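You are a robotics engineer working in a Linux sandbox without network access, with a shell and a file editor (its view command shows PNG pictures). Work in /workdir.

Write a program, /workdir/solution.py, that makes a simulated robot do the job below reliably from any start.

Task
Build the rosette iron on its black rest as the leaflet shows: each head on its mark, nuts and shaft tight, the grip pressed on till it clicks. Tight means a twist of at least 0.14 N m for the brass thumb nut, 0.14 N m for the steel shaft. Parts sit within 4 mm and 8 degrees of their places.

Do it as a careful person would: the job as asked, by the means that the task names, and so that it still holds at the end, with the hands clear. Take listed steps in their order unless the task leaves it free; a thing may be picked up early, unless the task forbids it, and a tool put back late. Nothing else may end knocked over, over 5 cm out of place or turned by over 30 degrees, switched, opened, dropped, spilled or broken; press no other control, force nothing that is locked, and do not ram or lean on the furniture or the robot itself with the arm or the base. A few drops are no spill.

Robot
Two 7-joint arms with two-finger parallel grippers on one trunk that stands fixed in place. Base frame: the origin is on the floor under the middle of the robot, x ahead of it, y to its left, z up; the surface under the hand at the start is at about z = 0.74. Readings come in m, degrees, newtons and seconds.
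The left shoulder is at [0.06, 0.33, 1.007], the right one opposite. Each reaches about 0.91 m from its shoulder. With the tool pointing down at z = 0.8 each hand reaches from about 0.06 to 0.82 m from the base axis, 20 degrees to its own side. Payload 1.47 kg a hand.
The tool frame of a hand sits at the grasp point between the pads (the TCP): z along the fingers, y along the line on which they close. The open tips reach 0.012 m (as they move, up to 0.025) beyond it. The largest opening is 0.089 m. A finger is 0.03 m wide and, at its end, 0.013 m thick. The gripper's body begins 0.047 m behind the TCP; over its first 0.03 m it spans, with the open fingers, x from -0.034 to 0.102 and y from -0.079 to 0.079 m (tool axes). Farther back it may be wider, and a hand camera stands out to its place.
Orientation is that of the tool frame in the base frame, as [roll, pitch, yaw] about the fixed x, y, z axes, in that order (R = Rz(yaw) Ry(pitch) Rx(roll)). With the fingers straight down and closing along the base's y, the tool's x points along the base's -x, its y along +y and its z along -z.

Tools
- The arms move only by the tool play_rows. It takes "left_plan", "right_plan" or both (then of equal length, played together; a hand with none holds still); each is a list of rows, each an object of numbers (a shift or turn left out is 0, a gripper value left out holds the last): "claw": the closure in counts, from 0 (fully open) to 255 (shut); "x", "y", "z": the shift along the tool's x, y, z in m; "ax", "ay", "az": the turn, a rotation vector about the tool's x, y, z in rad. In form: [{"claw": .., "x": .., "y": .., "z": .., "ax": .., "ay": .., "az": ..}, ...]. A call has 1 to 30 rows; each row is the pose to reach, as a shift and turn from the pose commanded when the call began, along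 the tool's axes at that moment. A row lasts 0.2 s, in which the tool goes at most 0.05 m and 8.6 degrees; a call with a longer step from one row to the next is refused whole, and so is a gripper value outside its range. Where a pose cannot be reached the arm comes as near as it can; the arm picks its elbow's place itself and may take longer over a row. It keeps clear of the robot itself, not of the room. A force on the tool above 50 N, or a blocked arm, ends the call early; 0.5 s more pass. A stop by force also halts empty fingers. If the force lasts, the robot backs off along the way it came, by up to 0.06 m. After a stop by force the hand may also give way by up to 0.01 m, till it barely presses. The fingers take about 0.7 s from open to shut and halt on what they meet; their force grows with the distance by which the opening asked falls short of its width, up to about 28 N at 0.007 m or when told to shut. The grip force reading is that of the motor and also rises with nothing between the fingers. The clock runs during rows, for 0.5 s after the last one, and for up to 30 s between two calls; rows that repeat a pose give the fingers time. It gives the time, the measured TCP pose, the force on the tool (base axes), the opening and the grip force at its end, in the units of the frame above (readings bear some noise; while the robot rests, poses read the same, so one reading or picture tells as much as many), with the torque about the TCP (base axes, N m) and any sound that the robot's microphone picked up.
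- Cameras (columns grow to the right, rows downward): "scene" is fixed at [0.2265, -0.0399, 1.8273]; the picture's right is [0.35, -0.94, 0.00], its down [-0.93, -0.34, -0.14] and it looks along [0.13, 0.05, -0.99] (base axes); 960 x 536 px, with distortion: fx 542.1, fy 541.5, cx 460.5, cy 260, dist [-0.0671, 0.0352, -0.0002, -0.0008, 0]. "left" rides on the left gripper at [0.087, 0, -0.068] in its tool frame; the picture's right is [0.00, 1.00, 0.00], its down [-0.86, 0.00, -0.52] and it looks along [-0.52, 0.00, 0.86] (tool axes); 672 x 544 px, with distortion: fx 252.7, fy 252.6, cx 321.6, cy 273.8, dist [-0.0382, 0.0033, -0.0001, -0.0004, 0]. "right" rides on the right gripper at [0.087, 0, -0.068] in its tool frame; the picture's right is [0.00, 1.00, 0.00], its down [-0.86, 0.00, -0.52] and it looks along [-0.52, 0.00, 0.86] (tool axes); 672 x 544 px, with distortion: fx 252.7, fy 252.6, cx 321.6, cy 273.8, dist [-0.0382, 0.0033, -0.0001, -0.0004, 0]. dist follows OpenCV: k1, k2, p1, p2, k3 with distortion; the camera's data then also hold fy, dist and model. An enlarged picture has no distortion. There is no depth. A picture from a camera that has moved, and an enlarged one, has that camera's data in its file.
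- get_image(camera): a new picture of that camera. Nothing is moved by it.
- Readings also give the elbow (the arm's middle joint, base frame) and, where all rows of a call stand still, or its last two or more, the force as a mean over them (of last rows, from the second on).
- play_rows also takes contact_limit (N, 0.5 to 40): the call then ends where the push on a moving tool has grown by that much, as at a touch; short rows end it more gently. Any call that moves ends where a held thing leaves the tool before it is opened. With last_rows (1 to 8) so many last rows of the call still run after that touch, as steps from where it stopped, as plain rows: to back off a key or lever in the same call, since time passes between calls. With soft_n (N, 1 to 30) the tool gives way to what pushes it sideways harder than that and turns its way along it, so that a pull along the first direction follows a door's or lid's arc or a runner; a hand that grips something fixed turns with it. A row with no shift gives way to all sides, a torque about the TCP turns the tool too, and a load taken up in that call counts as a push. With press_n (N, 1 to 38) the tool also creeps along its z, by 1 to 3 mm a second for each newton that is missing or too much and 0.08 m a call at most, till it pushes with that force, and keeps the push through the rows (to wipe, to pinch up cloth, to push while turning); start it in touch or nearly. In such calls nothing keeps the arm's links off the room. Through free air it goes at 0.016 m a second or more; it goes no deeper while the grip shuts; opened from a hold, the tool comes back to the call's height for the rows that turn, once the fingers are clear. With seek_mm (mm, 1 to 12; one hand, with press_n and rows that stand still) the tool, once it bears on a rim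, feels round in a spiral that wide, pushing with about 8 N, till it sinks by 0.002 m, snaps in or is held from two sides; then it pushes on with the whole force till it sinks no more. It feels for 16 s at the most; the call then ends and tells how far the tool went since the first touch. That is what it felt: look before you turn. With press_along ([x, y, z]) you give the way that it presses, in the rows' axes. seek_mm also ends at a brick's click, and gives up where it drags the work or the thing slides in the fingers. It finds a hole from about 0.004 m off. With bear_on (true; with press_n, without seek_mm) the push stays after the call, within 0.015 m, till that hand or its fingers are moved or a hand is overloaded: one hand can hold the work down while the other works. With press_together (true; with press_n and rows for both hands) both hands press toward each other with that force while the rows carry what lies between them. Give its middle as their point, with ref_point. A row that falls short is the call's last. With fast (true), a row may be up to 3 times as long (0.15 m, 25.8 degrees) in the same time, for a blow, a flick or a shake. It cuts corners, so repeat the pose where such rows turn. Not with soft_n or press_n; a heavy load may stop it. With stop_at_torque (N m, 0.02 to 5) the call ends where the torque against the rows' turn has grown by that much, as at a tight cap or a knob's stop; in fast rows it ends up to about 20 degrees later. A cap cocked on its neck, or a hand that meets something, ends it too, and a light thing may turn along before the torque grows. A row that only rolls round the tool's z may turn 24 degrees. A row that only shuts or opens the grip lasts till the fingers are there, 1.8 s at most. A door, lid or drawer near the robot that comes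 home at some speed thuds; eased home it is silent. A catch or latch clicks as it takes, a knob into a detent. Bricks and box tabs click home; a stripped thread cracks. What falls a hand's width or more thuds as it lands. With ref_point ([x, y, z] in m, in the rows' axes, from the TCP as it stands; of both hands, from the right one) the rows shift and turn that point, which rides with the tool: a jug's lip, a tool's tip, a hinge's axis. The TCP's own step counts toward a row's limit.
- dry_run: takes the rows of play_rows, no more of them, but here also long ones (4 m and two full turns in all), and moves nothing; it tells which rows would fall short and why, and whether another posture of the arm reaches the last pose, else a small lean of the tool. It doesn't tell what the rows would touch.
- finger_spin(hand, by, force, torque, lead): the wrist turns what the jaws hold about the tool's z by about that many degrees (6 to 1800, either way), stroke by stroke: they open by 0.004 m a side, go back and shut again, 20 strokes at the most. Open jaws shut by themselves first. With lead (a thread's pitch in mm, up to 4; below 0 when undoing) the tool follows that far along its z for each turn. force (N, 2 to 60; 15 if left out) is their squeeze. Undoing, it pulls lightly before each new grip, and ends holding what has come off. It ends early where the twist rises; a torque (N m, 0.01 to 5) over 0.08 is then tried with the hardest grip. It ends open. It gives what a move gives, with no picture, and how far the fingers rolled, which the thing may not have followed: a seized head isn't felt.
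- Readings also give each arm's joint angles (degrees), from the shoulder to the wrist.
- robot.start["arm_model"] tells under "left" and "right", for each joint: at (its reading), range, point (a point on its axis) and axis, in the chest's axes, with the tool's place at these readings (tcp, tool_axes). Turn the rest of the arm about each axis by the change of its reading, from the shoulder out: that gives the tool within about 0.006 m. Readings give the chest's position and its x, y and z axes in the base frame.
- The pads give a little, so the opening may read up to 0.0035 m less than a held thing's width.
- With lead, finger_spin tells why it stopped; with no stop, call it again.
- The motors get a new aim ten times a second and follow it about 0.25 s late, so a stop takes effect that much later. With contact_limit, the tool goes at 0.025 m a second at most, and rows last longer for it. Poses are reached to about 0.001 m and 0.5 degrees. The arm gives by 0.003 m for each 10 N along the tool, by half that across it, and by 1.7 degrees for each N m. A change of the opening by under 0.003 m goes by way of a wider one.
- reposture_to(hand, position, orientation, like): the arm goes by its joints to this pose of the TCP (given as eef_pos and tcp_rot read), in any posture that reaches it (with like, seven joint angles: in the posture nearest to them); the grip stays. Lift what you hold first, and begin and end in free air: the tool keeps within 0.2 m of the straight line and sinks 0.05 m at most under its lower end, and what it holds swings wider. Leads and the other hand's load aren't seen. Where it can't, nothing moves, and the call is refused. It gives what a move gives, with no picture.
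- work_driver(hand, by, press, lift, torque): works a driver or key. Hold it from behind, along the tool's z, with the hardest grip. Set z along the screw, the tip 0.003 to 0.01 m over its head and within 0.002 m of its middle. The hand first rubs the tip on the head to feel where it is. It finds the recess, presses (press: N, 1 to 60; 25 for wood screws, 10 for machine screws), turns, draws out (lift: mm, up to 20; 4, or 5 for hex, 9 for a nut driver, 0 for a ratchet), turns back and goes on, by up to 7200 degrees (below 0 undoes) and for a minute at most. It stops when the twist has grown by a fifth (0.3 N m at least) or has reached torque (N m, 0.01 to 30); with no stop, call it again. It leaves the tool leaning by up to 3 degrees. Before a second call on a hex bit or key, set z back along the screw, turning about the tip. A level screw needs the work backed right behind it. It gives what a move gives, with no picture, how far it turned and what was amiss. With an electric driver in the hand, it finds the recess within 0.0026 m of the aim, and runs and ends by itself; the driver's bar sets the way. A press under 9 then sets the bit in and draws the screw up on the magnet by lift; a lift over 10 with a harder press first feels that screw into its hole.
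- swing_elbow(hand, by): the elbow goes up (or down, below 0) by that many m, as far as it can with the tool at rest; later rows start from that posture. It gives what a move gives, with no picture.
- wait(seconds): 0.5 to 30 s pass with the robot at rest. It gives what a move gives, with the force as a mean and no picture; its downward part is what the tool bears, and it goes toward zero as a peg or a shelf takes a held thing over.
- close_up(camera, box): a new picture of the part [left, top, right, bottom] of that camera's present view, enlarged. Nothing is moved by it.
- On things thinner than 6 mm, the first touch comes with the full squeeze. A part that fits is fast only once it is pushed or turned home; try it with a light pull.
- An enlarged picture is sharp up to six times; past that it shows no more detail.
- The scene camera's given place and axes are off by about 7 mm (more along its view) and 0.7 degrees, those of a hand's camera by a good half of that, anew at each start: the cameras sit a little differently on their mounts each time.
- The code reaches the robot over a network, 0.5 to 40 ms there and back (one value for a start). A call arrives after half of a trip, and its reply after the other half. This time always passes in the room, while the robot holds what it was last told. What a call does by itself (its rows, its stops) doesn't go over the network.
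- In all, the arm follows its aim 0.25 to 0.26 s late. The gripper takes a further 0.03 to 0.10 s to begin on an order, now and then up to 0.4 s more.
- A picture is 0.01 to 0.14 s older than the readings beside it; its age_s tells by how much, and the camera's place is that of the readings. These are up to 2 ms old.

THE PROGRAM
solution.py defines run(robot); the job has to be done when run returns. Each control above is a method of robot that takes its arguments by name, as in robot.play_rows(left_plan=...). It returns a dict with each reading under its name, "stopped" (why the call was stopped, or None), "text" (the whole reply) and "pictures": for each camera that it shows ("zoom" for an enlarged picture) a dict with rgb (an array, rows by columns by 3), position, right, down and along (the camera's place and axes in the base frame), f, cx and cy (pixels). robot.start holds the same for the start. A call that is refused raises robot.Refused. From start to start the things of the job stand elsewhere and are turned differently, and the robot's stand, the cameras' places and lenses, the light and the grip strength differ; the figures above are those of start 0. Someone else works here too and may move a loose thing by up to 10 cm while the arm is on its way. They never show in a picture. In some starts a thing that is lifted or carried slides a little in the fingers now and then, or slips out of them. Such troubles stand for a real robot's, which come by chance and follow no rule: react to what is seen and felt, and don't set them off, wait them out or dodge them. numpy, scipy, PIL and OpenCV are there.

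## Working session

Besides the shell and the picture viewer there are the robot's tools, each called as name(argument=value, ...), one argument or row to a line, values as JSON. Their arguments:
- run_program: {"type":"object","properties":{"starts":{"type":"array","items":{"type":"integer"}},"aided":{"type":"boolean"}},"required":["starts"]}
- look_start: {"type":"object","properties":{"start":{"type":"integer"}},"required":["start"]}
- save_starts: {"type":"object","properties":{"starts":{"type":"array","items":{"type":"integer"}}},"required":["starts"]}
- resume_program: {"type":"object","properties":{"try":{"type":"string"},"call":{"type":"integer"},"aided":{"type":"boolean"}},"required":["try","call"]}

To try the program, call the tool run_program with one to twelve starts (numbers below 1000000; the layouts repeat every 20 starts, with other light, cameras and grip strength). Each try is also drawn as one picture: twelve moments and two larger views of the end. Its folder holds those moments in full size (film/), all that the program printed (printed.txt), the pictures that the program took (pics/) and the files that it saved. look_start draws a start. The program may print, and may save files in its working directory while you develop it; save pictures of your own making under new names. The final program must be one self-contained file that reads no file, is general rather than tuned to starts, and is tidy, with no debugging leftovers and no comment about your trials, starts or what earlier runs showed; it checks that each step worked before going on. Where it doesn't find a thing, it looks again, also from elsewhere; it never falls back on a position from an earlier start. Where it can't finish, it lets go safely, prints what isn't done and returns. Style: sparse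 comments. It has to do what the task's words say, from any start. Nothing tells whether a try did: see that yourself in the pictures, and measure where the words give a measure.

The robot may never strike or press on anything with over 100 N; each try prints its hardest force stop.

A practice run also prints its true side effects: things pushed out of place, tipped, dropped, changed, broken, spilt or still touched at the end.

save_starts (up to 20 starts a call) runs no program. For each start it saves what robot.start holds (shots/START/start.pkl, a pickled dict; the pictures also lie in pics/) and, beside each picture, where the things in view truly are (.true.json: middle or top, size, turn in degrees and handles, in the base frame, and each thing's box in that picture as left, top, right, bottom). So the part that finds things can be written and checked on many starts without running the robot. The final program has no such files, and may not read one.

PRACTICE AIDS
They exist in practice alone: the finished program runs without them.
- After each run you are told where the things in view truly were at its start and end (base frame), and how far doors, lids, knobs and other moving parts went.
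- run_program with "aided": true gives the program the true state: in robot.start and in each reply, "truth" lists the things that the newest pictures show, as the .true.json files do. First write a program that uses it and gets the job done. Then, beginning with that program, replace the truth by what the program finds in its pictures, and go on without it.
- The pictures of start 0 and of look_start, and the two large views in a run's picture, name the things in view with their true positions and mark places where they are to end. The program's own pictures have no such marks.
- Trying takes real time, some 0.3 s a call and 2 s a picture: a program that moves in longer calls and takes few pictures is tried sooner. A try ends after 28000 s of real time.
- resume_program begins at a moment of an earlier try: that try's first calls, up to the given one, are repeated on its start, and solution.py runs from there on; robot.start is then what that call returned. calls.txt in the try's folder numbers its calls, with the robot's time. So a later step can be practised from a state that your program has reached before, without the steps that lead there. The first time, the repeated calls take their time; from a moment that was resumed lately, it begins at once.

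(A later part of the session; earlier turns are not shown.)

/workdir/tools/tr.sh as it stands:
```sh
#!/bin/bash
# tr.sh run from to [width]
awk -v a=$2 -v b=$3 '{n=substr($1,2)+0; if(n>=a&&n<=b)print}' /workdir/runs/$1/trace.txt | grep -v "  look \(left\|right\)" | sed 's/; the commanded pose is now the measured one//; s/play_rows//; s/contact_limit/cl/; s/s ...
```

```bash
cd /workdir && timeout 100 tools/tr.sh 035_start142 470 640 | cut -c1-260
```

```text
[470 925] r 28 {'stop_at_torque': 0.2} [454. -28.1 833.4] [-179.9, 36.0, -77.2] F [0.1, -0.2, 0.0] Mz -0.11 gap 0.0218 q [44, 15, -18, 127, 60, 47, 57] stop 17 : the torque grew by the amount asked
[471 927] r 2 [454. -28. 833.5] [-179.9, 36.1, -77.2] F [0.8, -0.1, -0.1] Mz 0.01 gap 0.0329 q [44, 15, -18, 127, 60, 47, 57] 
[472 928] r 4 [458.4 -27.4 834.5] [-179.6, 36.0, -63.9] F [0.8, 0.4, 0.7] Mz 0.0 gap 0.0329 q [41, 20, -18, 120, 53, 57, 52] 
[473 930] r 15 {'stop_at_torque': 0.2} [453.3 -29.2 834.7] [-179.8, 36.3, -79.8] F [-0.2, -0.5, 2.3] Mz -0.17 gap 0.0222 q [43, 14, -18, 128, 62, 45, 58] stop 9 : the torque grew by the amount asked
[474 932] r 2 [453.2 -29.2 834.6] [-179.8, 36.3, -79.9] F [-0.6, -0.2, 0.3] Mz -0.02 gap 0.0326 q [43, 14, -18, 129, 62, 45, 58] 
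[475 934] r 9 [ 469.7 -123.8 964.8] [-179.8, 36.3, -79.9] F [-0.4, -0.6, -1.1] Mz -0.01 gap 0.0326 q [36, -3, -25, 126, 40, 62, 70] 
[475 934] DONE shaft cpu 85
[475 934] STEP place guard
[476 937] r 8 [608. -22. 948.5] [-180.0, -0.2, -59.8] F [0.3, 0.0, 0.2] Mz -0.02 gap 0.0326 q [45, 34, -22, 75, 13, 73, 82] 
[477 937] stock None 0 guard 0.629 -0.056 t2 1.32, grip 0.595 0.036 t1 1.08
[478 940] r 7 [629.6 -57.2 814.8] [179.4, 1.7, -60.0] F [1.3, -0.4, 0.0] Mz 0.01 gap 0.0759 q [39, 43, -19, 83, 17, 58, 75] 
[479 940] measure guard [629.1 -55.8 740.2] yaw 0.3 tilt 0.0 score 0.49 ERR [-0.9 0.2 0.2] tyaw -0.0 ttilt 0
[480 942] r 3 [628.8 -55.9 814.3] [-179.8, 0.0, -59.5] F [0.5, -0.1, 0.3] Mz 0.02 gap 0.0759 q [41, 42, -20, 84, 16, 56, 76] 
[481 945] r 13 {'cl': 4} [629.2 -54.1 762.6] [-179.8, 0.1, -59.5] F [0.5, 0.1, -0.6] Mz 0.01 gap 0.0759 q [40, 47, -18, 85, 18, 50, 75] 
[482 946] r 1 [629.3 -54.1 762.8] [-179.8, 0.0, -60.0] F [-0.6, 0.5, -0.3] Mz 0.02 gap 0.0531 q [40, 47, -19, 85, 18, 50, 76] 
[482 946] picked right guard [ 1.4 0. 22.6] yaw -60.3 tilt 180.0 lean 0
[483 949] r 12 [454.4 -8.8 963.8] [-179.5, 0.2, -45.5] F [0.1, 0.6, 0.8] Mz -0.02 gap 0.0002 q [56, 8, -18, 109, 3, 64, 82] heard: thud | stop 11 : the held thing left the tool
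[483 949] TROUBLE the guard on the shaft: the guard slipped
[484 950] r 1 [454.8 -9.1 963.3] [-179.5, 0.2, -45.6] F [-0.3, 0.7, -0.5] Mz 0.02 gap 0.0002 q [56, 8, -18, 109, 3, 64, 83] 
[485 952] r 5 [421.7 17.9 950.2] [-180.0, 0.1, -45.7] F [0.3, -0.5, -0.5] Mz 0.02 gap 0.0002 q [58, 7, -15, 111, 2, 62, 88] 
[486 952] stock guard 0 guard 0.555 -0.037 t6 1.04
[486 952] LOST guard truth [([0.558, -0.038, 0.745], 0)] known [([0.555, -0.038, 0.753], 6, np.float64(1.04))]
[486 952] STEP place guard
[487 958] r 13 [521.2 -59. 956. ] [179.9, -0.1, 29.6] F [-0.3, -0.1, -0.1] Mz 0.0 gap 0.0002 q [43, 13, -14, 103, 3, 64, -2] 
[488 958] stock None 0 grip 0.594 0.034 t1 1.34, guard 0.560 -0.035 t6 1.04
[489 960] r 8 [563.4 -39.7 816.4] [-174.0, 0.7, 29.7] F [-0.6, -0.1, -0.2] Mz 0.01 gap 0.063 q [38, 32, -12, 99, 16, 52, -12] 
[490 960] measure guard [557.6 -38. 739.6] yaw 0.5 tilt 0.0 score 0.60 ERR [-0.4 -0. -0.4] tyaw -0.0 ttilt 0
[491 967] r 14 [532.2 -35.2 829. ] [-178.6, -27.8, -0.6] F [7.7, -1.0, 13.3] Mz -0.12 gap 0.063 q [58, 20, -26, 128, -31, 12, 64] 
[492 968] r 3 [532.1 -35.3 828.9] [-178.6, -27.9, -0.6] F [8.2, 0.0, 12.1] Mz -0.11 gap 0.063 q [58, 20, -26, 128, -31, 12, 64] 
[493 969] r 3 [527.5 -38.3 821.4] [-179.8, -29.4, 0.6] F [7.3, 0.3, 15.6] Mz -0.32 gap 0.063 q [62, 21, -31, 129, -36, 10, 70] 
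[495 970] r 16 {'cl': 4} [530.7 -39.7 820.5] [180.0, -28.6, 0.1] F [2.0, 0.3, 1.9] Mz -0.18 gap 0.063 q [60, 21, -28, 128, -34, 11, 68] stop 3 : TOUCH got
[496 972] r 3 [528. -37.6 822.2] [-179.3, -29.6, 0.0] F [5.0, 1.2, 5.7] Mz -0.18 gap 0.063 q [62, 21, -30, 129, -37, 10, 70] 
[497 973] r 3 [528. -37.5 822.2] [-179.3, -29.6, 0.0] F [4.6, 1.1, 5.9] Mz -0.19 gap 0.063 q [62, 21, -30, 129, -37, 10, 70] 
[498 974] r 3 [529.7 -37.7 821.2] [-179.6, -29.4, 0.3] F [4.4, -0.1, 9.0] Mz -0.2 gap 0.063 q [62, 21, -30, 129, -36, 10, 70] 
[498 974] TROUBLE the guard on the shaft: the fingers met something beside the guard
[498 974] STEP place guard
[499 976] r 5 [526.6 -34.2 994.4] [179.4, -31.2, 1.2] F [-0.2, -0.3, -0.9] Mz 0.0 gap 0.063 q [66, 0, -29, 122, -32, 37, 58] 
[500 977] r 3 [526.7 -34.3 994.1] [179.4, -31.2, 1.2] F [0.2, -0.1, 0.0] Mz -0.01 gap 0.063 q [66, 0, -29, 122, -32, 37, 58] 
[500 977] TROUBLE the guard on the shaft: the right arm fell short
[501 978] l 6 [ 377.9 357.6 1158.4] [179.8, -0.1, 0.0] F [0.1, 0.0, -0.8] Mz -0.02 gap 0.0306 q [-11, -28, 4, 111, 2, 96, -7] 
[502 980] l 3 [ 378. 357.7 1158.4] [179.8, -0.1, 0.0] F [0.1, 0.6, 0.1] Mz 0.01 gap 0.0306 q [-11, -28, 4, 111, 2, 96, -7] 
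[503 981] l 3 [ 380.8 358.2 1159.9] [179.8, -0.1, 0.0] F [-0.7, 0.4, 0.6] Mz 0.0 gap 0.0306 q [-11, -27, 4, 111, 2, 96, -7] 
[504 986] r 21 {'cl': 6} [ 525.9 -36.3 1075.2] [179.4, -31.2, 1.1] F [0.1, -0.7, 0.7] Mz 0.03 gap 0.063 q [66, -5, -26, 114, -28, 49, 53] 
[505 988] r reposture_to 0 [ 419.2 -491.4 1039.9] [180.0, 0.1, -0.2] F [-0.1, -0.2, -0.7] Mz 0.01 gap 0.063 q [-22, -16, -2, 122, -1, 75, -23] 
[506 989] r 3 [ 419.5 -491.4 1039.9] [180.0, 0.1, -0.2] F [0.0, 0.0, 0.7] Mz -0.01 gap 0.063 q [-22, -16, -2, 122, -1, 75, -23] 
[506 989] STEP place guard
[507 997] l 21 [593.5 -13.1 945.2] [180.0, 0.1, -149.6] F [1.0, 0.3, -0.2] Mz -0.05 gap 0.0306 q [18, 36, 23, 73, -14, 74, -110] 
[508 998] l 3 [593.5 -13.1 945.2] [180.0, 0.1, -149.6] F [1.0, -0.1, -0.2] Mz 0.03 gap 0.0306 q [18, 36, 23, 73, -14, 74, -110] 
[509 1000] l 3 [592.7 -19.3 948.4] [180.0, 0.1, -149.6] F [0.6, -0.1, 0.1] Mz -0.01 gap 0.0306 q [18, 37, 23, 71, -14, 75, -109] 
[510 1000] stock None 0 grip 0.594 0.034 t1 1.34, guard 0.557 -0.038 t0 1.13
[511 1004] l 7 [565.7 -32.9 816.2] [179.9, 0.0, -149.5] F [0.9, -0.5, 0.3] Mz 0.05 gap 0.063 q [19, 41, 22, 87, -17, 56, -104] 
[512 1004] measure guard [557.3 -38. 740.2] yaw 0.1 tilt 0.0 score 0.39 ERR [-0.7 0. 0.2] tyaw -0.0 ttilt 0
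[513 1012] l 14 [543.4 -37.5 913. ] [-164.5, -7.5, -63.8] F [-0.9, 0.7, -0.8] Mz -0.01 gap 0.063 q [34, 21, 7, 104, -20, 44, -10] 
[514 1016] l 13 [528.5 -46.4 836.2] [-179.9, -26.5, 0.5] F [7.1, -2.6, 24.6] Mz -0.08 gap 0.0627 q [47, 25, -6, 114, -36, 26, 73] 
[515 1017] l 3 [528.5 -46.5 836. ] [180.0, -26.4, 0.7] F [7.0, -2.0, 23.8] Mz -0.1 gap 0.0627 q [47, 25, -6, 114, -36, 26, 73] 
[516 1018] l 3 [533. -34.2 816.5] [178.6, -29.9, 1.9] F [8.5, -0.3, 21.2] Mz -0.13 gap 0.0629 q [49, 26, -10, 116, -46, 20, 84] 
[517 1019] l 3 [532.3 -34.7 816.4] [178.6, -29.9, 1.8] F [8.2, -1.4, 20.6] Mz -0.13 gap 0.0629 q [50, 26, -11, 117, -46, 20, 84] 
[519 1020] l 15 {'cl': 4} [537.4 -35. 815.2] [178.4, -28.8, 2.1] F [3.0, 0.7, 2.9] Mz -0.06 gap 0.0629 q [49, 27, -10, 116, -42, 20, 80] stop 3 : TOUCH got
[520 1021] l 3 [529.1 -37.3 818.3] [179.9, -30.7, 0.0] F [3.2, 2.1, 0.8] Mz -0.16 gap 0.0629 q [52, 26, -12, 117, -46, 20, 83] 
[520 1021] TROUBLE the guard on the shaft: the fingers met something beside the guard
[520 1021] STEP place guard
[521 1027] l 12 [556.1 -28.3 929.6] [-164.1, -5.4, -71.5] F [-0.4, -0.7, -0.3] Mz 0.02 gap 0.0629 q [32, 20, 8, 101, -18, 47, -20] 
[522 1030] l 12 [589.1 -17.3 949.6] [-179.6, 0.6, -149.8] F [-0.4, 0.0, 0.4] Mz -0.03 gap 0.0629 q [18, 35, 23, 74, -14, 73, -109] 
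[523 1031] l 3 [589. -17.4 949.7] [-179.6, 0.6, -149.8] F [-0.3, -0.4, 0.1] Mz -0.03 gap 0.0629 q [18, 35, 23, 74, -14, 73, -109] 
[524 1032] l 3 [592.6 -17.2 947.8] [-179.8, -0.1, -149.8] F [-0.7, 0.3, 0.6] Mz -0.02 gap 0.0629 q [18, 36, 23, 72, -14, 74, -109] 
[525 1032] stock None 0 grip 0.594 0.034 t1 1.34, guard 0.557 -0.038 t0 1.14
[526 1037] l 7 [569.3 -32.4 814. ] [-179.8, -0.1, -149.8] F [-0.6, -0.3, 1.0] Mz 0.0 gap 0.0629 q [19, 41, 22, 86, -17, 55, -104] 
[527 1038] l 3 [569.3 -32.4 814.2] [-179.8, -0.1, -149.8] F [0.2, -0.3, 0.4] Mz 0.0 gap 0.0629 q [19, 41, 22, 86, -17, 55, -104] 
[528 1039] l 3 [565.5 -33.3 814.6] [179.8, 0.1, -150.1] F [-0.2, 0.5, 0.5] Mz 0.02 gap 0.0628 q [19, 41, 22, 87, -17, 56, -104] 
[529 1039] measure guard [557.3 -37.9 740.4] yaw 0.2 tilt 0.0 score 0.39 ERR [-0.7 0.1 0.4] tyaw -0.0 ttilt 0
[530 1046] l 14 [542.6 -37.6 911.2] [-164.4, -7.7, -64.0] F [0.4, 0.5, 0.2] Mz -0.01 gap 0.0626 q [34, 20, 7, 104, -20, 44, -10] 
[531 1049] l 13 [529.8 -41. 837.9] [178.9, -26.7, 1.7] F [8.3, 2.3, 27.6] Mz -0.44 gap 0.0624 q [46, 24, -6, 115, -37, 25, 74] 
[532 1050] l 3 [529.8 -41.1 837.7] [178.9, -26.6, 1.7] F [8.3, 2.3, 28.4] Mz -0.38 gap 0.0624 q [46, 24, -5, 115, -37, 25, 74] 
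[533 1052] l 3 [544.3 -39. 842.2] [178.6, -29.3, 2.8] F [2.5, 0.7, 5.0] Mz -0.01 gap 0.063 q [46, 25, -6, 114, -42, 25, 79] stop 3 : the force on the tool passed its limit at 52 N (the readings are from after t
[533 1052] TROUBLE the guard on the shaft: the left arm did not get through: stop 3 : the force on the tool passed its limit at 52 N (the readings are from after the stop)
[534 1053] r 6 [ 380.3 -521.5 1159.2] [180.0, 0.1, -0.2] F [-0.1, 0.3, 0.2] Mz 0.02 gap 0.063 q [-23, -18, -6, 103, -2, 94, -29] 
[535 1058] l 20 {'cl': 6} [538.9 -40.5 916.7] [178.7, -30.7, 2.7] F [0.1, -0.7, 0.2] Mz 0.0 gap 0.063 q [46, 16, -4, 113, -37, 32, 73] 
[536 1062] l 20 {'cl': 6} [500.3 -37.9 985.8] [178.7, -30.7, 2.6] F [0.2, -0.9, 0.3] Mz 0.01 gap 0.063 q [47, 6, -1, 115, -33, 42, 70] 
[537 1067] l 20 {'cl': 6} [ 478.1 28.8 1022.3] [178.7, -30.7, 2.7] F [-0.1, 0.8, -0.2] Mz 0.0 gap 0.063 q [45, -8, -3, 125, -31, 43, 64] 
[538 1069] l reposture_to 0 [ 420.1 328.5 1039.5] [180.0, 0.2, -0.1] F [-1.4, 0.7, -0.4] Mz -0.01 gap 0.063 q [0, -23, 0, 128, 0, 76, 0] 
[539 1070] l 3 [ 420.1 328.4 1039.5] [-179.9, 0.2, -0.1] F [-0.2, 0.2, 0.9] Mz -0.03 gap 0.063 q [0, -23, 0, 128, 0, 76, 0] 
[539 1070] STEP place guard
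[540 1076] r 17 [522.2 -57.1 951. ] [180.0, 0.2, 30.3] F [-0.5, -0.6, 0.1] Mz -0.01 gap 0.063 q [6, 15, 27, 102, -8, 64, 6] 
[541 1077] r 3 [522.1 -57.2 950.9] [180.0, 0.2, 30.3] F [0.9, -0.9, -0.9] Mz 0.0 gap 0.063 q [6, 15, 27, 102, -8, 64, 6] 
[542 1078] r 3 [522.6 -58.6 946.6] [-179.9, 0.2, 30.3] F [0.2, -0.5, -0.1] Mz 0.0 gap 0.063 q [6, 15, 27, 103, -8, 64, 6] 
[543 1078] stock None 0 grip 0.594 0.035 t1 1.33, guard 0.558 -0.038 t0 1.72
[544 1083] r 9 [553.9 -43.3 815.2] [180.0, -12.2, 29.9] F [0.2, 0.2, -0.2] Mz -0.01 gap 0.063 q [7, 26, 24, 116, -20, 29, 14] 
[545 1084] r 3 [554. -43.4 815.4] [180.0, -12.2, 29.9] F [-0.4, 0.6, 0.5] Mz 0.0 gap 0.063 q [7, 26, 24, 116, -20, 29, 14] 
[546 1086] r 3 [551.1 -40.4 817.8] [180.0, -12.3, 30.4] F [-0.3, 1.2, 0.4] Mz -0.01 gap 0.063 q [7, 26, 24, 116, -20, 29, 14] 
[547 1086] measure guard [557.6 -37.8 739.9] yaw -0.1 tilt 0.0 score 0.56 ERR [-0.4 0.2 -0.1] tyaw -0.0 ttilt 0
[548 1091] r 13 [529.4 -36. 820. ] [-179.5, -28.6, -0.7] F [4.0, -0.2, 6.9] Mz -0.05 gap 0.063 q [21, 20, 12, 125, -61, 21, 87] 
[549 1092] r 3 [529.4 -35.9 820.1] [-179.5, -28.7, -0.7] F [4.1, -1.2, 6.0] Mz -0.06 gap 0.063 q [21, 20, 12, 125, -61, 21, 87] 
[551 1094] r 16 {'cl': 4} [535.6 -37. 816.2] [-179.0, -27.6, -1.3] F [3.3, -0.5, 0.0] Mz -0.03 gap 0.063 q [20, 21, 13, 124, -59, 21, 85] stop 4 : TOUCH got
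[552 1095] r 3 [529.7 -36.1 821.7] [-179.5, -29.5, -0.5] F [4.4, -1.0, 5.3] Mz -0.07 gap 0.063 q [22, 19, 11, 125, -63, 21, 89] 
[553 1096] r 3 [529.7 -36. 821.6] [-179.5, -29.5, -0.5] F [4.9, -0.4, 6.1] Mz -0.07 gap 0.063 q [22, 19, 11, 125, -63, 21, 89] 
[554 1097] r 3 [528.8 -37. 822.1] [-180.0, -29.5, -0.2] F [5.4, 0.7, 10.0] Mz -0.28 gap 0.063 q [22, 19, 11, 125, -63, 21, 88] 
[554 1097] TROUBLE the guard on the shaft: the fingers met something beside the guard
[554 1097] STEP place guard
[555 1103] r 13 [517.4 -58. 943.5] [178.7, -0.9, 30.2] F [0.5, 0.1, 0.4] Mz 0.03 gap 0.063 q [13, 13, 20, 106, -6, 61, 5] 
[556 1104] r 3 [517.3 -57.9 943.6] [178.7, -0.9, 30.2] F [-1.1, 0.0, -0.7] Mz 0.05 gap 0.063 q [13, 13, 20, 106, -7, 61, 5] 
[557 1105] r 3 [521.5 -57.4 947.8] [179.9, 0.2, 29.9] F [0.8, -0.1, 1.1] Mz 0.0 gap 0.063 q [13, 14, 20, 103, -5, 64, 4] 
[558 1105] stock None 0 grip 0.594 0.034 t1 1.24, guard 0.558 -0.038 t0 1.71
[559 1110] r 9 [562.8 -33.8 817.1] [179.9, -0.1, 29.9] F [0.3, 0.5, -0.4] Mz -0.03 gap 0.063 q [16, 33, 17, 99, -12, 50, 8] 
[560 1111] r 3 [562.8 -33.8 817.3] [179.9, -0.1, 29.9] F [0.1, -0.4, 0.3] Mz 0.03 gap 0.063 q [16, 33, 17, 99, -12, 50, 8] 
[561 1112] r 3 [565. -35.1 813.8] [179.9, -0.1, 29.9] F [-0.5, 0.7, -0.6] Mz 0.0 gap 0.063 q [16, 33, 17, 99, -12, 50, 8] 
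[562 1112] measure guard [557.7 -38. 739.9] yaw 0.1 tilt 0.0 score 0.63 ERR [-0.3 0. -0.1] tyaw -0.0 ttilt 0
[563 1119] r 14 [531.6 -36.4 824.5] [-178.7, -28.2, -0.8] F [5.7, -0.6, 10.0] Mz -0.11 gap 0.063 q [29, 19, 3, 126, -54, 18, 82] 
[564 1120] r 3 [531.9 -36.3 824.3] [-178.6, -28.2, -0.8] F [5.6, 0.1, 10.3] Mz -0.12 gap 0.063 q [29, 19, 3, 126, -54, 18, 82] 
[565 1121] r 3 [530.5 -38.1 820.5] [-179.7, -29.4, -0.1] F [5.5, -0.9, 12.5] Mz -0.16 gap 0.063 q [30, 19, 2, 126, -59, 18, 86] 
[567 1122] r 16 {'cl': 4} [535.6 -37.9 817.8] [-179.0, -28.5, -0.7] F [3.4, -1.5, 1.5] Mz -0.04 gap 0.063 q [29, 20, 2, 125, -57, 18, 84] stop 3 : TOUCH got
[568 1124] r 3 [531.1 -38. 821.7] [-179.8, -29.8, 0.0] F [3.8, -0.4, 3.1] Mz 0.0 gap 0.063 q [31, 19, 1, 126, -60, 18, 86] 
[569 1125] r 3 [531.1 -37.9 821.7] [-179.8, -29.8, 0.0] F [3.9, -1.1, 3.6] Mz -0.03 gap 0.063 q [31, 19, 1, 126, -59, 18, 86] 
[570 1126] r 3 [529.5 -37. 821.6] [-179.4, -29.7, 0.0] F [5.0, -1.7, 8.5] Mz 0.04 gap 0.063 q [31, 19, 1, 126, -59, 18, 86] 
[570 1126] TROUBLE the guard on the shaft: the fingers met something beside the guard
[570 1126] STEP place guard
[571 1130] r 18 [ 410.4 -488.9 1040.3] [179.0, -1.3, 0.2] F [0.5, 0.9, -0.5] Mz -0.03 gap 0.063 q [15, -24, -33, 124, -14, 75, -12] 
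[572 1131] r 3 [ 410.5 -488.6 1040.3] [179.0, -1.3, 0.2] F [0.3, -0.1, -0.6] Mz 0.01 gap 0.063 q [15, -24, -33, 125, -14, 75, -12] 
[573 1132] r 3 [ 421.5 -490.8 1041.5] [179.8, 0.0, 0.2] F [-0.6, 0.0, -0.1] Mz 0.01 gap 0.063 q [16, -20, -34, 121, -12, 76, -14] 
[574 1138] l 14 [523.7 -57.6 947.5] [-179.7, 0.1, 30.1] F [-0.9, 0.4, 0.3] Mz -0.01 gap 0.063 q [24, 29, 22, 83, -11, 70, 76] 
[575 1138] stock None 0 grip 0.594 0.034 t1 1.17, guard 0.557 -0.038 t0 1.76
[576 1142] l 2 [ 522.1 -59.5 1000.3] [-179.7, 0.1, 30.1] F [-0.2, -0.1, -0.2] Mz 0.01 gap 0.0623 q [25, 28, 22, 76, -10, 78, 76] 
[577 1147] l reposture_to 0 [566.3 -32.5 999.9] [179.9, -0.2, -149.9] F [-0.6, 0.1, -0.3] Mz 0.05 gap 0.0626 q [34, 31, 2, 69, -1, 80, -114] 
[578 1148] l 7 [563.7 -35. 812. ] [179.9, -0.2, -149.8] F [-0.1, 0.3, 1.1] Mz 0.01 gap 0.0626 q [35, 39, 1, 87, -1, 54, -114] 
[579 1150] l 3 [563.8 -35. 812.3] [179.9, -0.2, -149.8] F [-0.3, 0.1, 0.1] Mz 0.01 gap 0.0626 q [35, 39, 1, 87, -1, 54, -114] 
[580 1151] l 3 [566.1 -33.1 815.4] [-179.9, 0.4, -149.8] F [-0.5, -0.7, -0.6] Mz 0.02 gap 0.0626 q [35, 39, 1, 88, -1, 53, -113] 
[581 1151] measure guard [557.3 -37.9 740.7] yaw 0.1 tilt 0.0 score 0.46 ERR [-0.7 0.1 0.7] tyaw -0.0 ttilt 0
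[582 1158] l 14 [546.1 -33.7 914.4] [-164.4, -7.9, -64.2] F [-0.6, -0.4, -0.4] Mz 0.0 gap 0.0626 q [55, 21, -17, 105, -7, 42, -18] 
[583 1161] l 13 [534. -36.8 832.3] [-179.9, -27.6, -0.1] F [6.5, 0.0, 21.0] Mz -0.11 gap 0.0626 q [70, 28, -31, 117, -15, 19, 58] 
[584 1162] l 3 [534. -36.8 832.7] [-180.0, -27.6, -0.1] F [6.2, -0.3, 15.3] Mz -0.05 gap 0.0626 q [70, 28, -31, 117, -15, 19, 58] 
[585 1163] l 3 [534.6 -37.5 833.7] [179.6, -28.1, -0.1] F [13.2, -0.2, 27.8] Mz -0.27 gap 0.0626 q [70, 28, -31, 117, -16, 18, 59] 
[586 1165] l 3 [534.6 -37.4 833.6] [179.7, -28.1, -0.1] F [13.1, -0.4, 28.4] Mz -0.27 gap 0.0626 q [70, 28, -31, 117, -16, 18, 59] 
[586 1165] TROUBLE the guard on the shaft: the left arm fell short
[587 1166] r 6 [ 380.6 -520.9 1160.5] [-179.5, 0.1, -0.3] F [-0.2, -0.3, -0.4] Mz -0.02 gap 0.063 q [14, -22, -34, 102, -12, 96, -19] 
[588 1167] l 20 {'cl': 6} [534.4 -37.2 834.5] [179.8, -27.0, -0.2] F [0.6, -0.7, 1.5] Mz 0.03 gap 0.0626 q [69, 27, -30, 117, -15, 20, 57] stop 2 : TOUCH got
[589 1172] l 20 {'cl': 6} [495.2 -36.3 903.6] [179.7, -28.0, -0.1] F [0.3, 0.2, 0.5] Mz 0.01 gap 0.0626 q [78, 14, -36, 121, -23, 28, 64] 
[590 1176] l 20 {'cl': 6} [474.7 31.1 941.1] [179.7, -28.0, -0.1] F [0.1, 0.1, -0.3] Mz 0.01 gap 0.0626 q [78, -3, -38, 132, -36, 34, 67] 
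[591 1181] l 21 {'cl': 6} [ 474.6 32. 1021.8] [179.7, -28.0, -0.1] F [0.1, 0.0, 0.1] Mz 0.0 gap 0.0626 q [78, -10, -35, 124, -34, 47, 62] 
[592 1184] l reposture_to 0 [ 419.1 328.2 1040.2] [179.9, -0.1, -0.1] F [-0.8, 0.5, 0.1] Mz 0.04 gap 0.0626 q [0, -23, 0, 128, 0, 76, 0] 
[593 1185] l 3 [ 420. 328.8 1040. ] [179.9, 0.0, 0.0] F [0.4, 0.1, 0.4] Mz 0.01 gap 0.0626 q [0, -23, 0, 128, 0, 76, 0] 
[593 1185] STEP place guard
[594 1191] r 17 [522.9 -57. 950.6] [-179.6, -0.2, 29.8] F [0.0, -0.3, -0.7] Mz -0.05 gap 0.063 q [34, 14, -3, 103, 1, 64, 0] 
[595 1192] r 3 [522.9 -57.1 950.6] [-179.6, -0.2, 29.8] F [-0.7, 1.1, 1.1] Mz 0.02 gap 0.063 q [34, 14, -3, 103, 1, 64, 0] 
[596 1193] r 3 [521.6 -57.1 948. ] [179.8, 0.1, 30.3] F [0.0, -1.0, 0.0] Mz -0.03 gap 0.063 q [34, 14, -3, 103, 1, 63, 0] 
[597 1193] stock None 0 grip 0.594 0.035 t1 1.24, guard 0.558 -0.038 t0 1.70
[598 1199] r 9 [567.7 -32.9 813.3] [180.0, 0.0, 30.3] F [0.6, -0.2, 0.0] Mz 0.0 gap 0.063 q [35, 33, -5, 98, 4, 49, -2] 
[599 1200] r 3 [567.8 -32.8 813.6] [180.0, 0.0, 30.3] F [-0.7, 0.2, -0.2] Mz -0.03 gap 0.063 q [35, 33, -5, 98, 4, 49, -2] 
[600 1200] measure guard [557.8 -38. 740.3] yaw 0.0 tilt 0.0 score 0.62 ERR [-0.2 0. 0.3] tyaw 0.0 ttilt 0
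[601 1208] r 14 [531.5 -37.9 827. ] [-178.4, -27.5, -1.3] F [7.6, -0.3, 11.9] Mz -0.2 gap 0.063 q [48, 18, -17, 128, -39, 14, 71] 
[602 1210] r 3 [531.4 -37.9 827. ] [-178.4, -27.4, -1.3] F [6.1, 0.0, 14.0] Mz -0.15 gap 0.063 q [48, 18, -17, 128, -39, 14, 71] 
[603 1211] r 3 [528.6 -39.2 821.2] [-178.6, -29.9, -1.6] F [8.0, -1.4, 17.7] Mz -0.09 gap 0.063 q [55, 20, -24, 128, -45, 11, 78] 
[605 1212] r 16 {'cl': 4} [532. -39.4 818.5] [-178.3, -28.7, -2.3] F [2.7, 0.8, 0.6] Mz -0.16 gap 0.063 q [53, 20, -22, 128, -42, 12, 75] stop 3 : TOUCH got
[606 1213] r 3 [529.5 -37.8 822.3] [-179.4, -30.1, -0.3] F [4.6, -0.4, 6.0] Mz -0.08 gap 0.063 q [55, 20, -24, 128, -45, 12, 77] 
[607 1214] r 3 [529.5 -37.8 822.3] [-179.4, -30.1, -0.3] F [3.7, 0.1, 5.3] Mz -0.09 gap 0.063 q [55, 20, -24, 128, -45, 12, 77] 
[608 1216] r 3 [530.5 -38.4 821. ] [-179.7, -29.5, -0.2] F [5.2, -1.2, 8.5] Mz -0.04 gap 0.063 q [54, 20, -23, 128, -44, 12, 76] 
[608 1216] TROUBLE the guard on the shaft: the fingers met something beside the guard
[608 1216] STEP place guard
[609 1217] r 5 [524.6 -39.6 995. ] [179.4, -31.0, 0.5] F [0.4, -0.1, 0.6] Mz 0.0 gap 0.063 q [55, -1, -18, 123, -32, 37, 59] 
[610 1218] r 3 [525. -39.5 995.3] [179.3, -31.1, 0.5] F [0.1, 0.8, 0.0] Mz -0.04 gap 0.063 q [55, -1, -18, 123, -32, 37, 59] 
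[610 1218] TROUBLE the guard on the shaft: the right arm fell short
[611 1220] l 6 [ 377.7 357.8 1160.3] [179.9, -0.1, 0.0] F [-0.4, 0.0, 0.0] Mz -0.01 gap 0.0626 q [-1, -28, -3, 111, -1, 96, -4] 
[612 1221] l 3 [ 377.8 357.7 1160.1] [179.9, 0.0, 0.0] F [0.1, -0.3, 0.5] Mz 0.0 gap 0.0626 q [-1, -28, -3, 111, -1, 96, -4] 
[613 1226] r 20 {'cl': 6} [ 523.7 -36.1 1076.8] [179.4, -31.1, 0.5] F [-0.2, -0.4, 0.6] Mz 0.0 gap 0.063 q [55, -5, -16, 114, -28, 49, 53] 
[614 1228] r reposture_to 0 [ 419.7 -491.9 1040.2] [-179.9, 0.1, 0.1] F [-0.7, 0.5, 0.1] Mz 0.03 gap 0.063 q [-24, -16, 0, 122, 0, 75, -24] 
[615 1229] r 3 [ 419.9 -491.7 1040.2] [180.0, 0.2, 0.1] F [0.9, 0.5, -0.5] Mz 0.02 gap 0.063 q [-24, -16, 0, 122, 0, 75, -24] 
[615 1229] STEP place guard
[616 1235] l 16 [523.5 -58.8 946.9] [179.9, 0.0, 30.0] F [0.0, -0.2, -0.8] Mz -0.04 gap 0.0626 q [21, 29, 24, 83, -12, 70, 77] 
[617 1235] stock None 0 grip 0.594 0.035 t1 1.22, guard 0.557 -0.038 t0 1.73
[618 1239] l 2 [ 521.5 -60. 1002.7] [179.9, 0.0, 30.0] F [-0.1, 0.7, 0.7] Mz 0.01 gap 0.0626 q [22, 28, 25, 76, -12, 78, 77] 
[619 1244] l reposture_to 0 [565.9 -32.5 999.5] [179.9, -0.2, -149.8] F [0.2, -0.4, -0.1] Mz 0.04 gap 0.0626 q [35, 31, 2, 69, -1, 80, -114] 
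[620 1246] l 7 [565.2 -32.1 813.8] [179.9, -0.2, -149.7] F [-0.8, 0.0, 0.3] Mz -0.01 gap 0.0626 q [35, 39, 0, 88, 0, 54, -114] 
[621 1246] measure guard [557.2 -37.7 740.2] yaw -0.5 tilt 0.0 score 0.47 ERR [-0.8 0.3 0.2] tyaw 0.0 ttilt 0
[622 1253] l 14 [544.3 -36.4 913.2] [-164.4, -8.1, -64.4] F [0.1, 0.1, -0.4] Mz 0.02 gap 0.0626 q [56, 21, -18, 105, -7, 42, -18] 
[623 1256] l 13 [530.1 -40.6 836.1] [-179.9, -26.9, -1.0] F [6.4, -0.7, 23.4] Mz -0.1 gap 0.0626 q [70, 27, -31, 117, -14, 20, 56] 
[624 1257] l 3 [530.3 -40.5 835.5] [-179.9, -26.9, -1.0] F [7.4, -1.3, 21.9] Mz -0.12 gap 0.0626 q [70, 27, -31, 117, -14, 20, 56] 
[625 1259] l 3 [526.4 -33.9 811.8] [-179.0, -27.3, -1.4] F [2.5, -0.7, 2.4] Mz 0.03 gap 0.0626 q [71, 30, -31, 118, -16, 17, 59] stop 3 : the force on the tool passed its limit at 50 N (the readings are from af
[625 1259] TROUBLE the guard on the shaft: the left arm did not get through: stop 3 : the force on the tool passed its limit at 50 N (the readings are from after the stop)
[626 1260] r 6 [ 380.2 -522.8 1159.5] [180.0, 0.1, 0.0] F [0.8, 0.9, 0.2] Mz -0.01 gap 0.063 q [-25, -17, -4, 103, -1, 95, -30] 
[627 1265] l 20 {'cl': 6} [524.5 -33.6 892.7] [-178.9, -28.6, -1.3] F [0.7, -0.2, -0.1] Mz -0.02 gap 0.0626 q [75, 20, -35, 118, -19, 27, 59] 
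[628 1270] l 21 {'cl': 6} [486.5 -35.6 963.2] [-178.9, -28.6, -1.3] F [-0.3, -1.2, 0.8] Mz 0.0 gap 0.0626 q [81, 7, -36, 118, -26, 39, 63] 
[629 1274] l 21 {'cl': 6} [ 466.7 31.4 1003.7] [-178.9, -28.5, -1.2] F [0.2, -0.6, 0.1] Mz 0.03 gap 0.0626 q [79, -10, -35, 127, -36, 46, 65] 
[630 1277] l reposture_to 0 [ 420. 328.1 1040.1] [-180.0, -0.3, -0.1] F [-0.3, 0.2, 1.0] Mz -0.01 gap 0.0626 q [0, -23, 0, 128, 0, 75, 0] 
[631 1278] l 3 [ 420.1 328. 1040. ] [-180.0, -0.3, -0.1] F [-0.6, -0.2, 0.4] Mz 0.05 gap 0.0626 q [0, -23, 0, 128, 0, 75, 0] 
[631 1278] STEP place guard
[632 1285] r 17 [519.7 -56.5 946.4] [179.8, 0.2, 29.7] F [-0.7, 0.3, 0.3] Mz -0.01 gap 0.063 q [4, 15, 29, 103, -8, 64, 7] 
[633 1286] r 3 [519.7 -56.6 946.5] [179.8, 0.2, 29.7] F [-0.6, -0.4, -0.4] Mz 0.0 gap 0.063 q [4, 15, 29, 103, -8, 64, 7] 
[634 1288] r 3 [522.2 -57.3 948.3] [-179.7, 0.0, 29.3] F [-0.6, 0.0, 1.2] Mz -0.02 gap 0.063 q [4, 15, 29, 103, -8, 64, 7] 
[635 1288] stock None 0 grip 0.595 0.035 t1 1.34, guard 0.558 -0.038 t0 1.74
[636 1293] r 9 [567.4 -34.7 817.4] [-179.7, 0.0, 29.7] F [-0.5, 0.0, -0.2] Mz 0.01 gap 0.063 q [8, 35, 26, 98, -19, 51, 12] 
[637 1294] r 3 [567.4 -34.6 817.5] [-179.7, -0.1, 29.7] F [0.1, 0.9, 0.3] Mz -0.01 gap 0.063 q [8, 35, 26, 98, -19, 51, 12] 
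[638 1295] r 3 [562.9 -35.6 814.8] [179.8, -0.2, 29.7] F [-0.5, -0.6, -1.0] Mz 0.0 gap 0.063 q [8, 34, 26, 99, -19, 50, 13] 
[639 1295] measure guard [557.9 -37.9 740.2] yaw 0.3 tilt 0.0 score 0.61 ERR [-0.1 0.1 0.2] tyaw 0.0 ttilt 0
[640 1299] r 3 [565.7 -33.3 814.7] [179.6, 0.2, 30.2] F [0.6, 0.1, 0.8] Mz 0.01 gap 0.063 q [8, 35, 26, 98, -20, 52, 13] 
```

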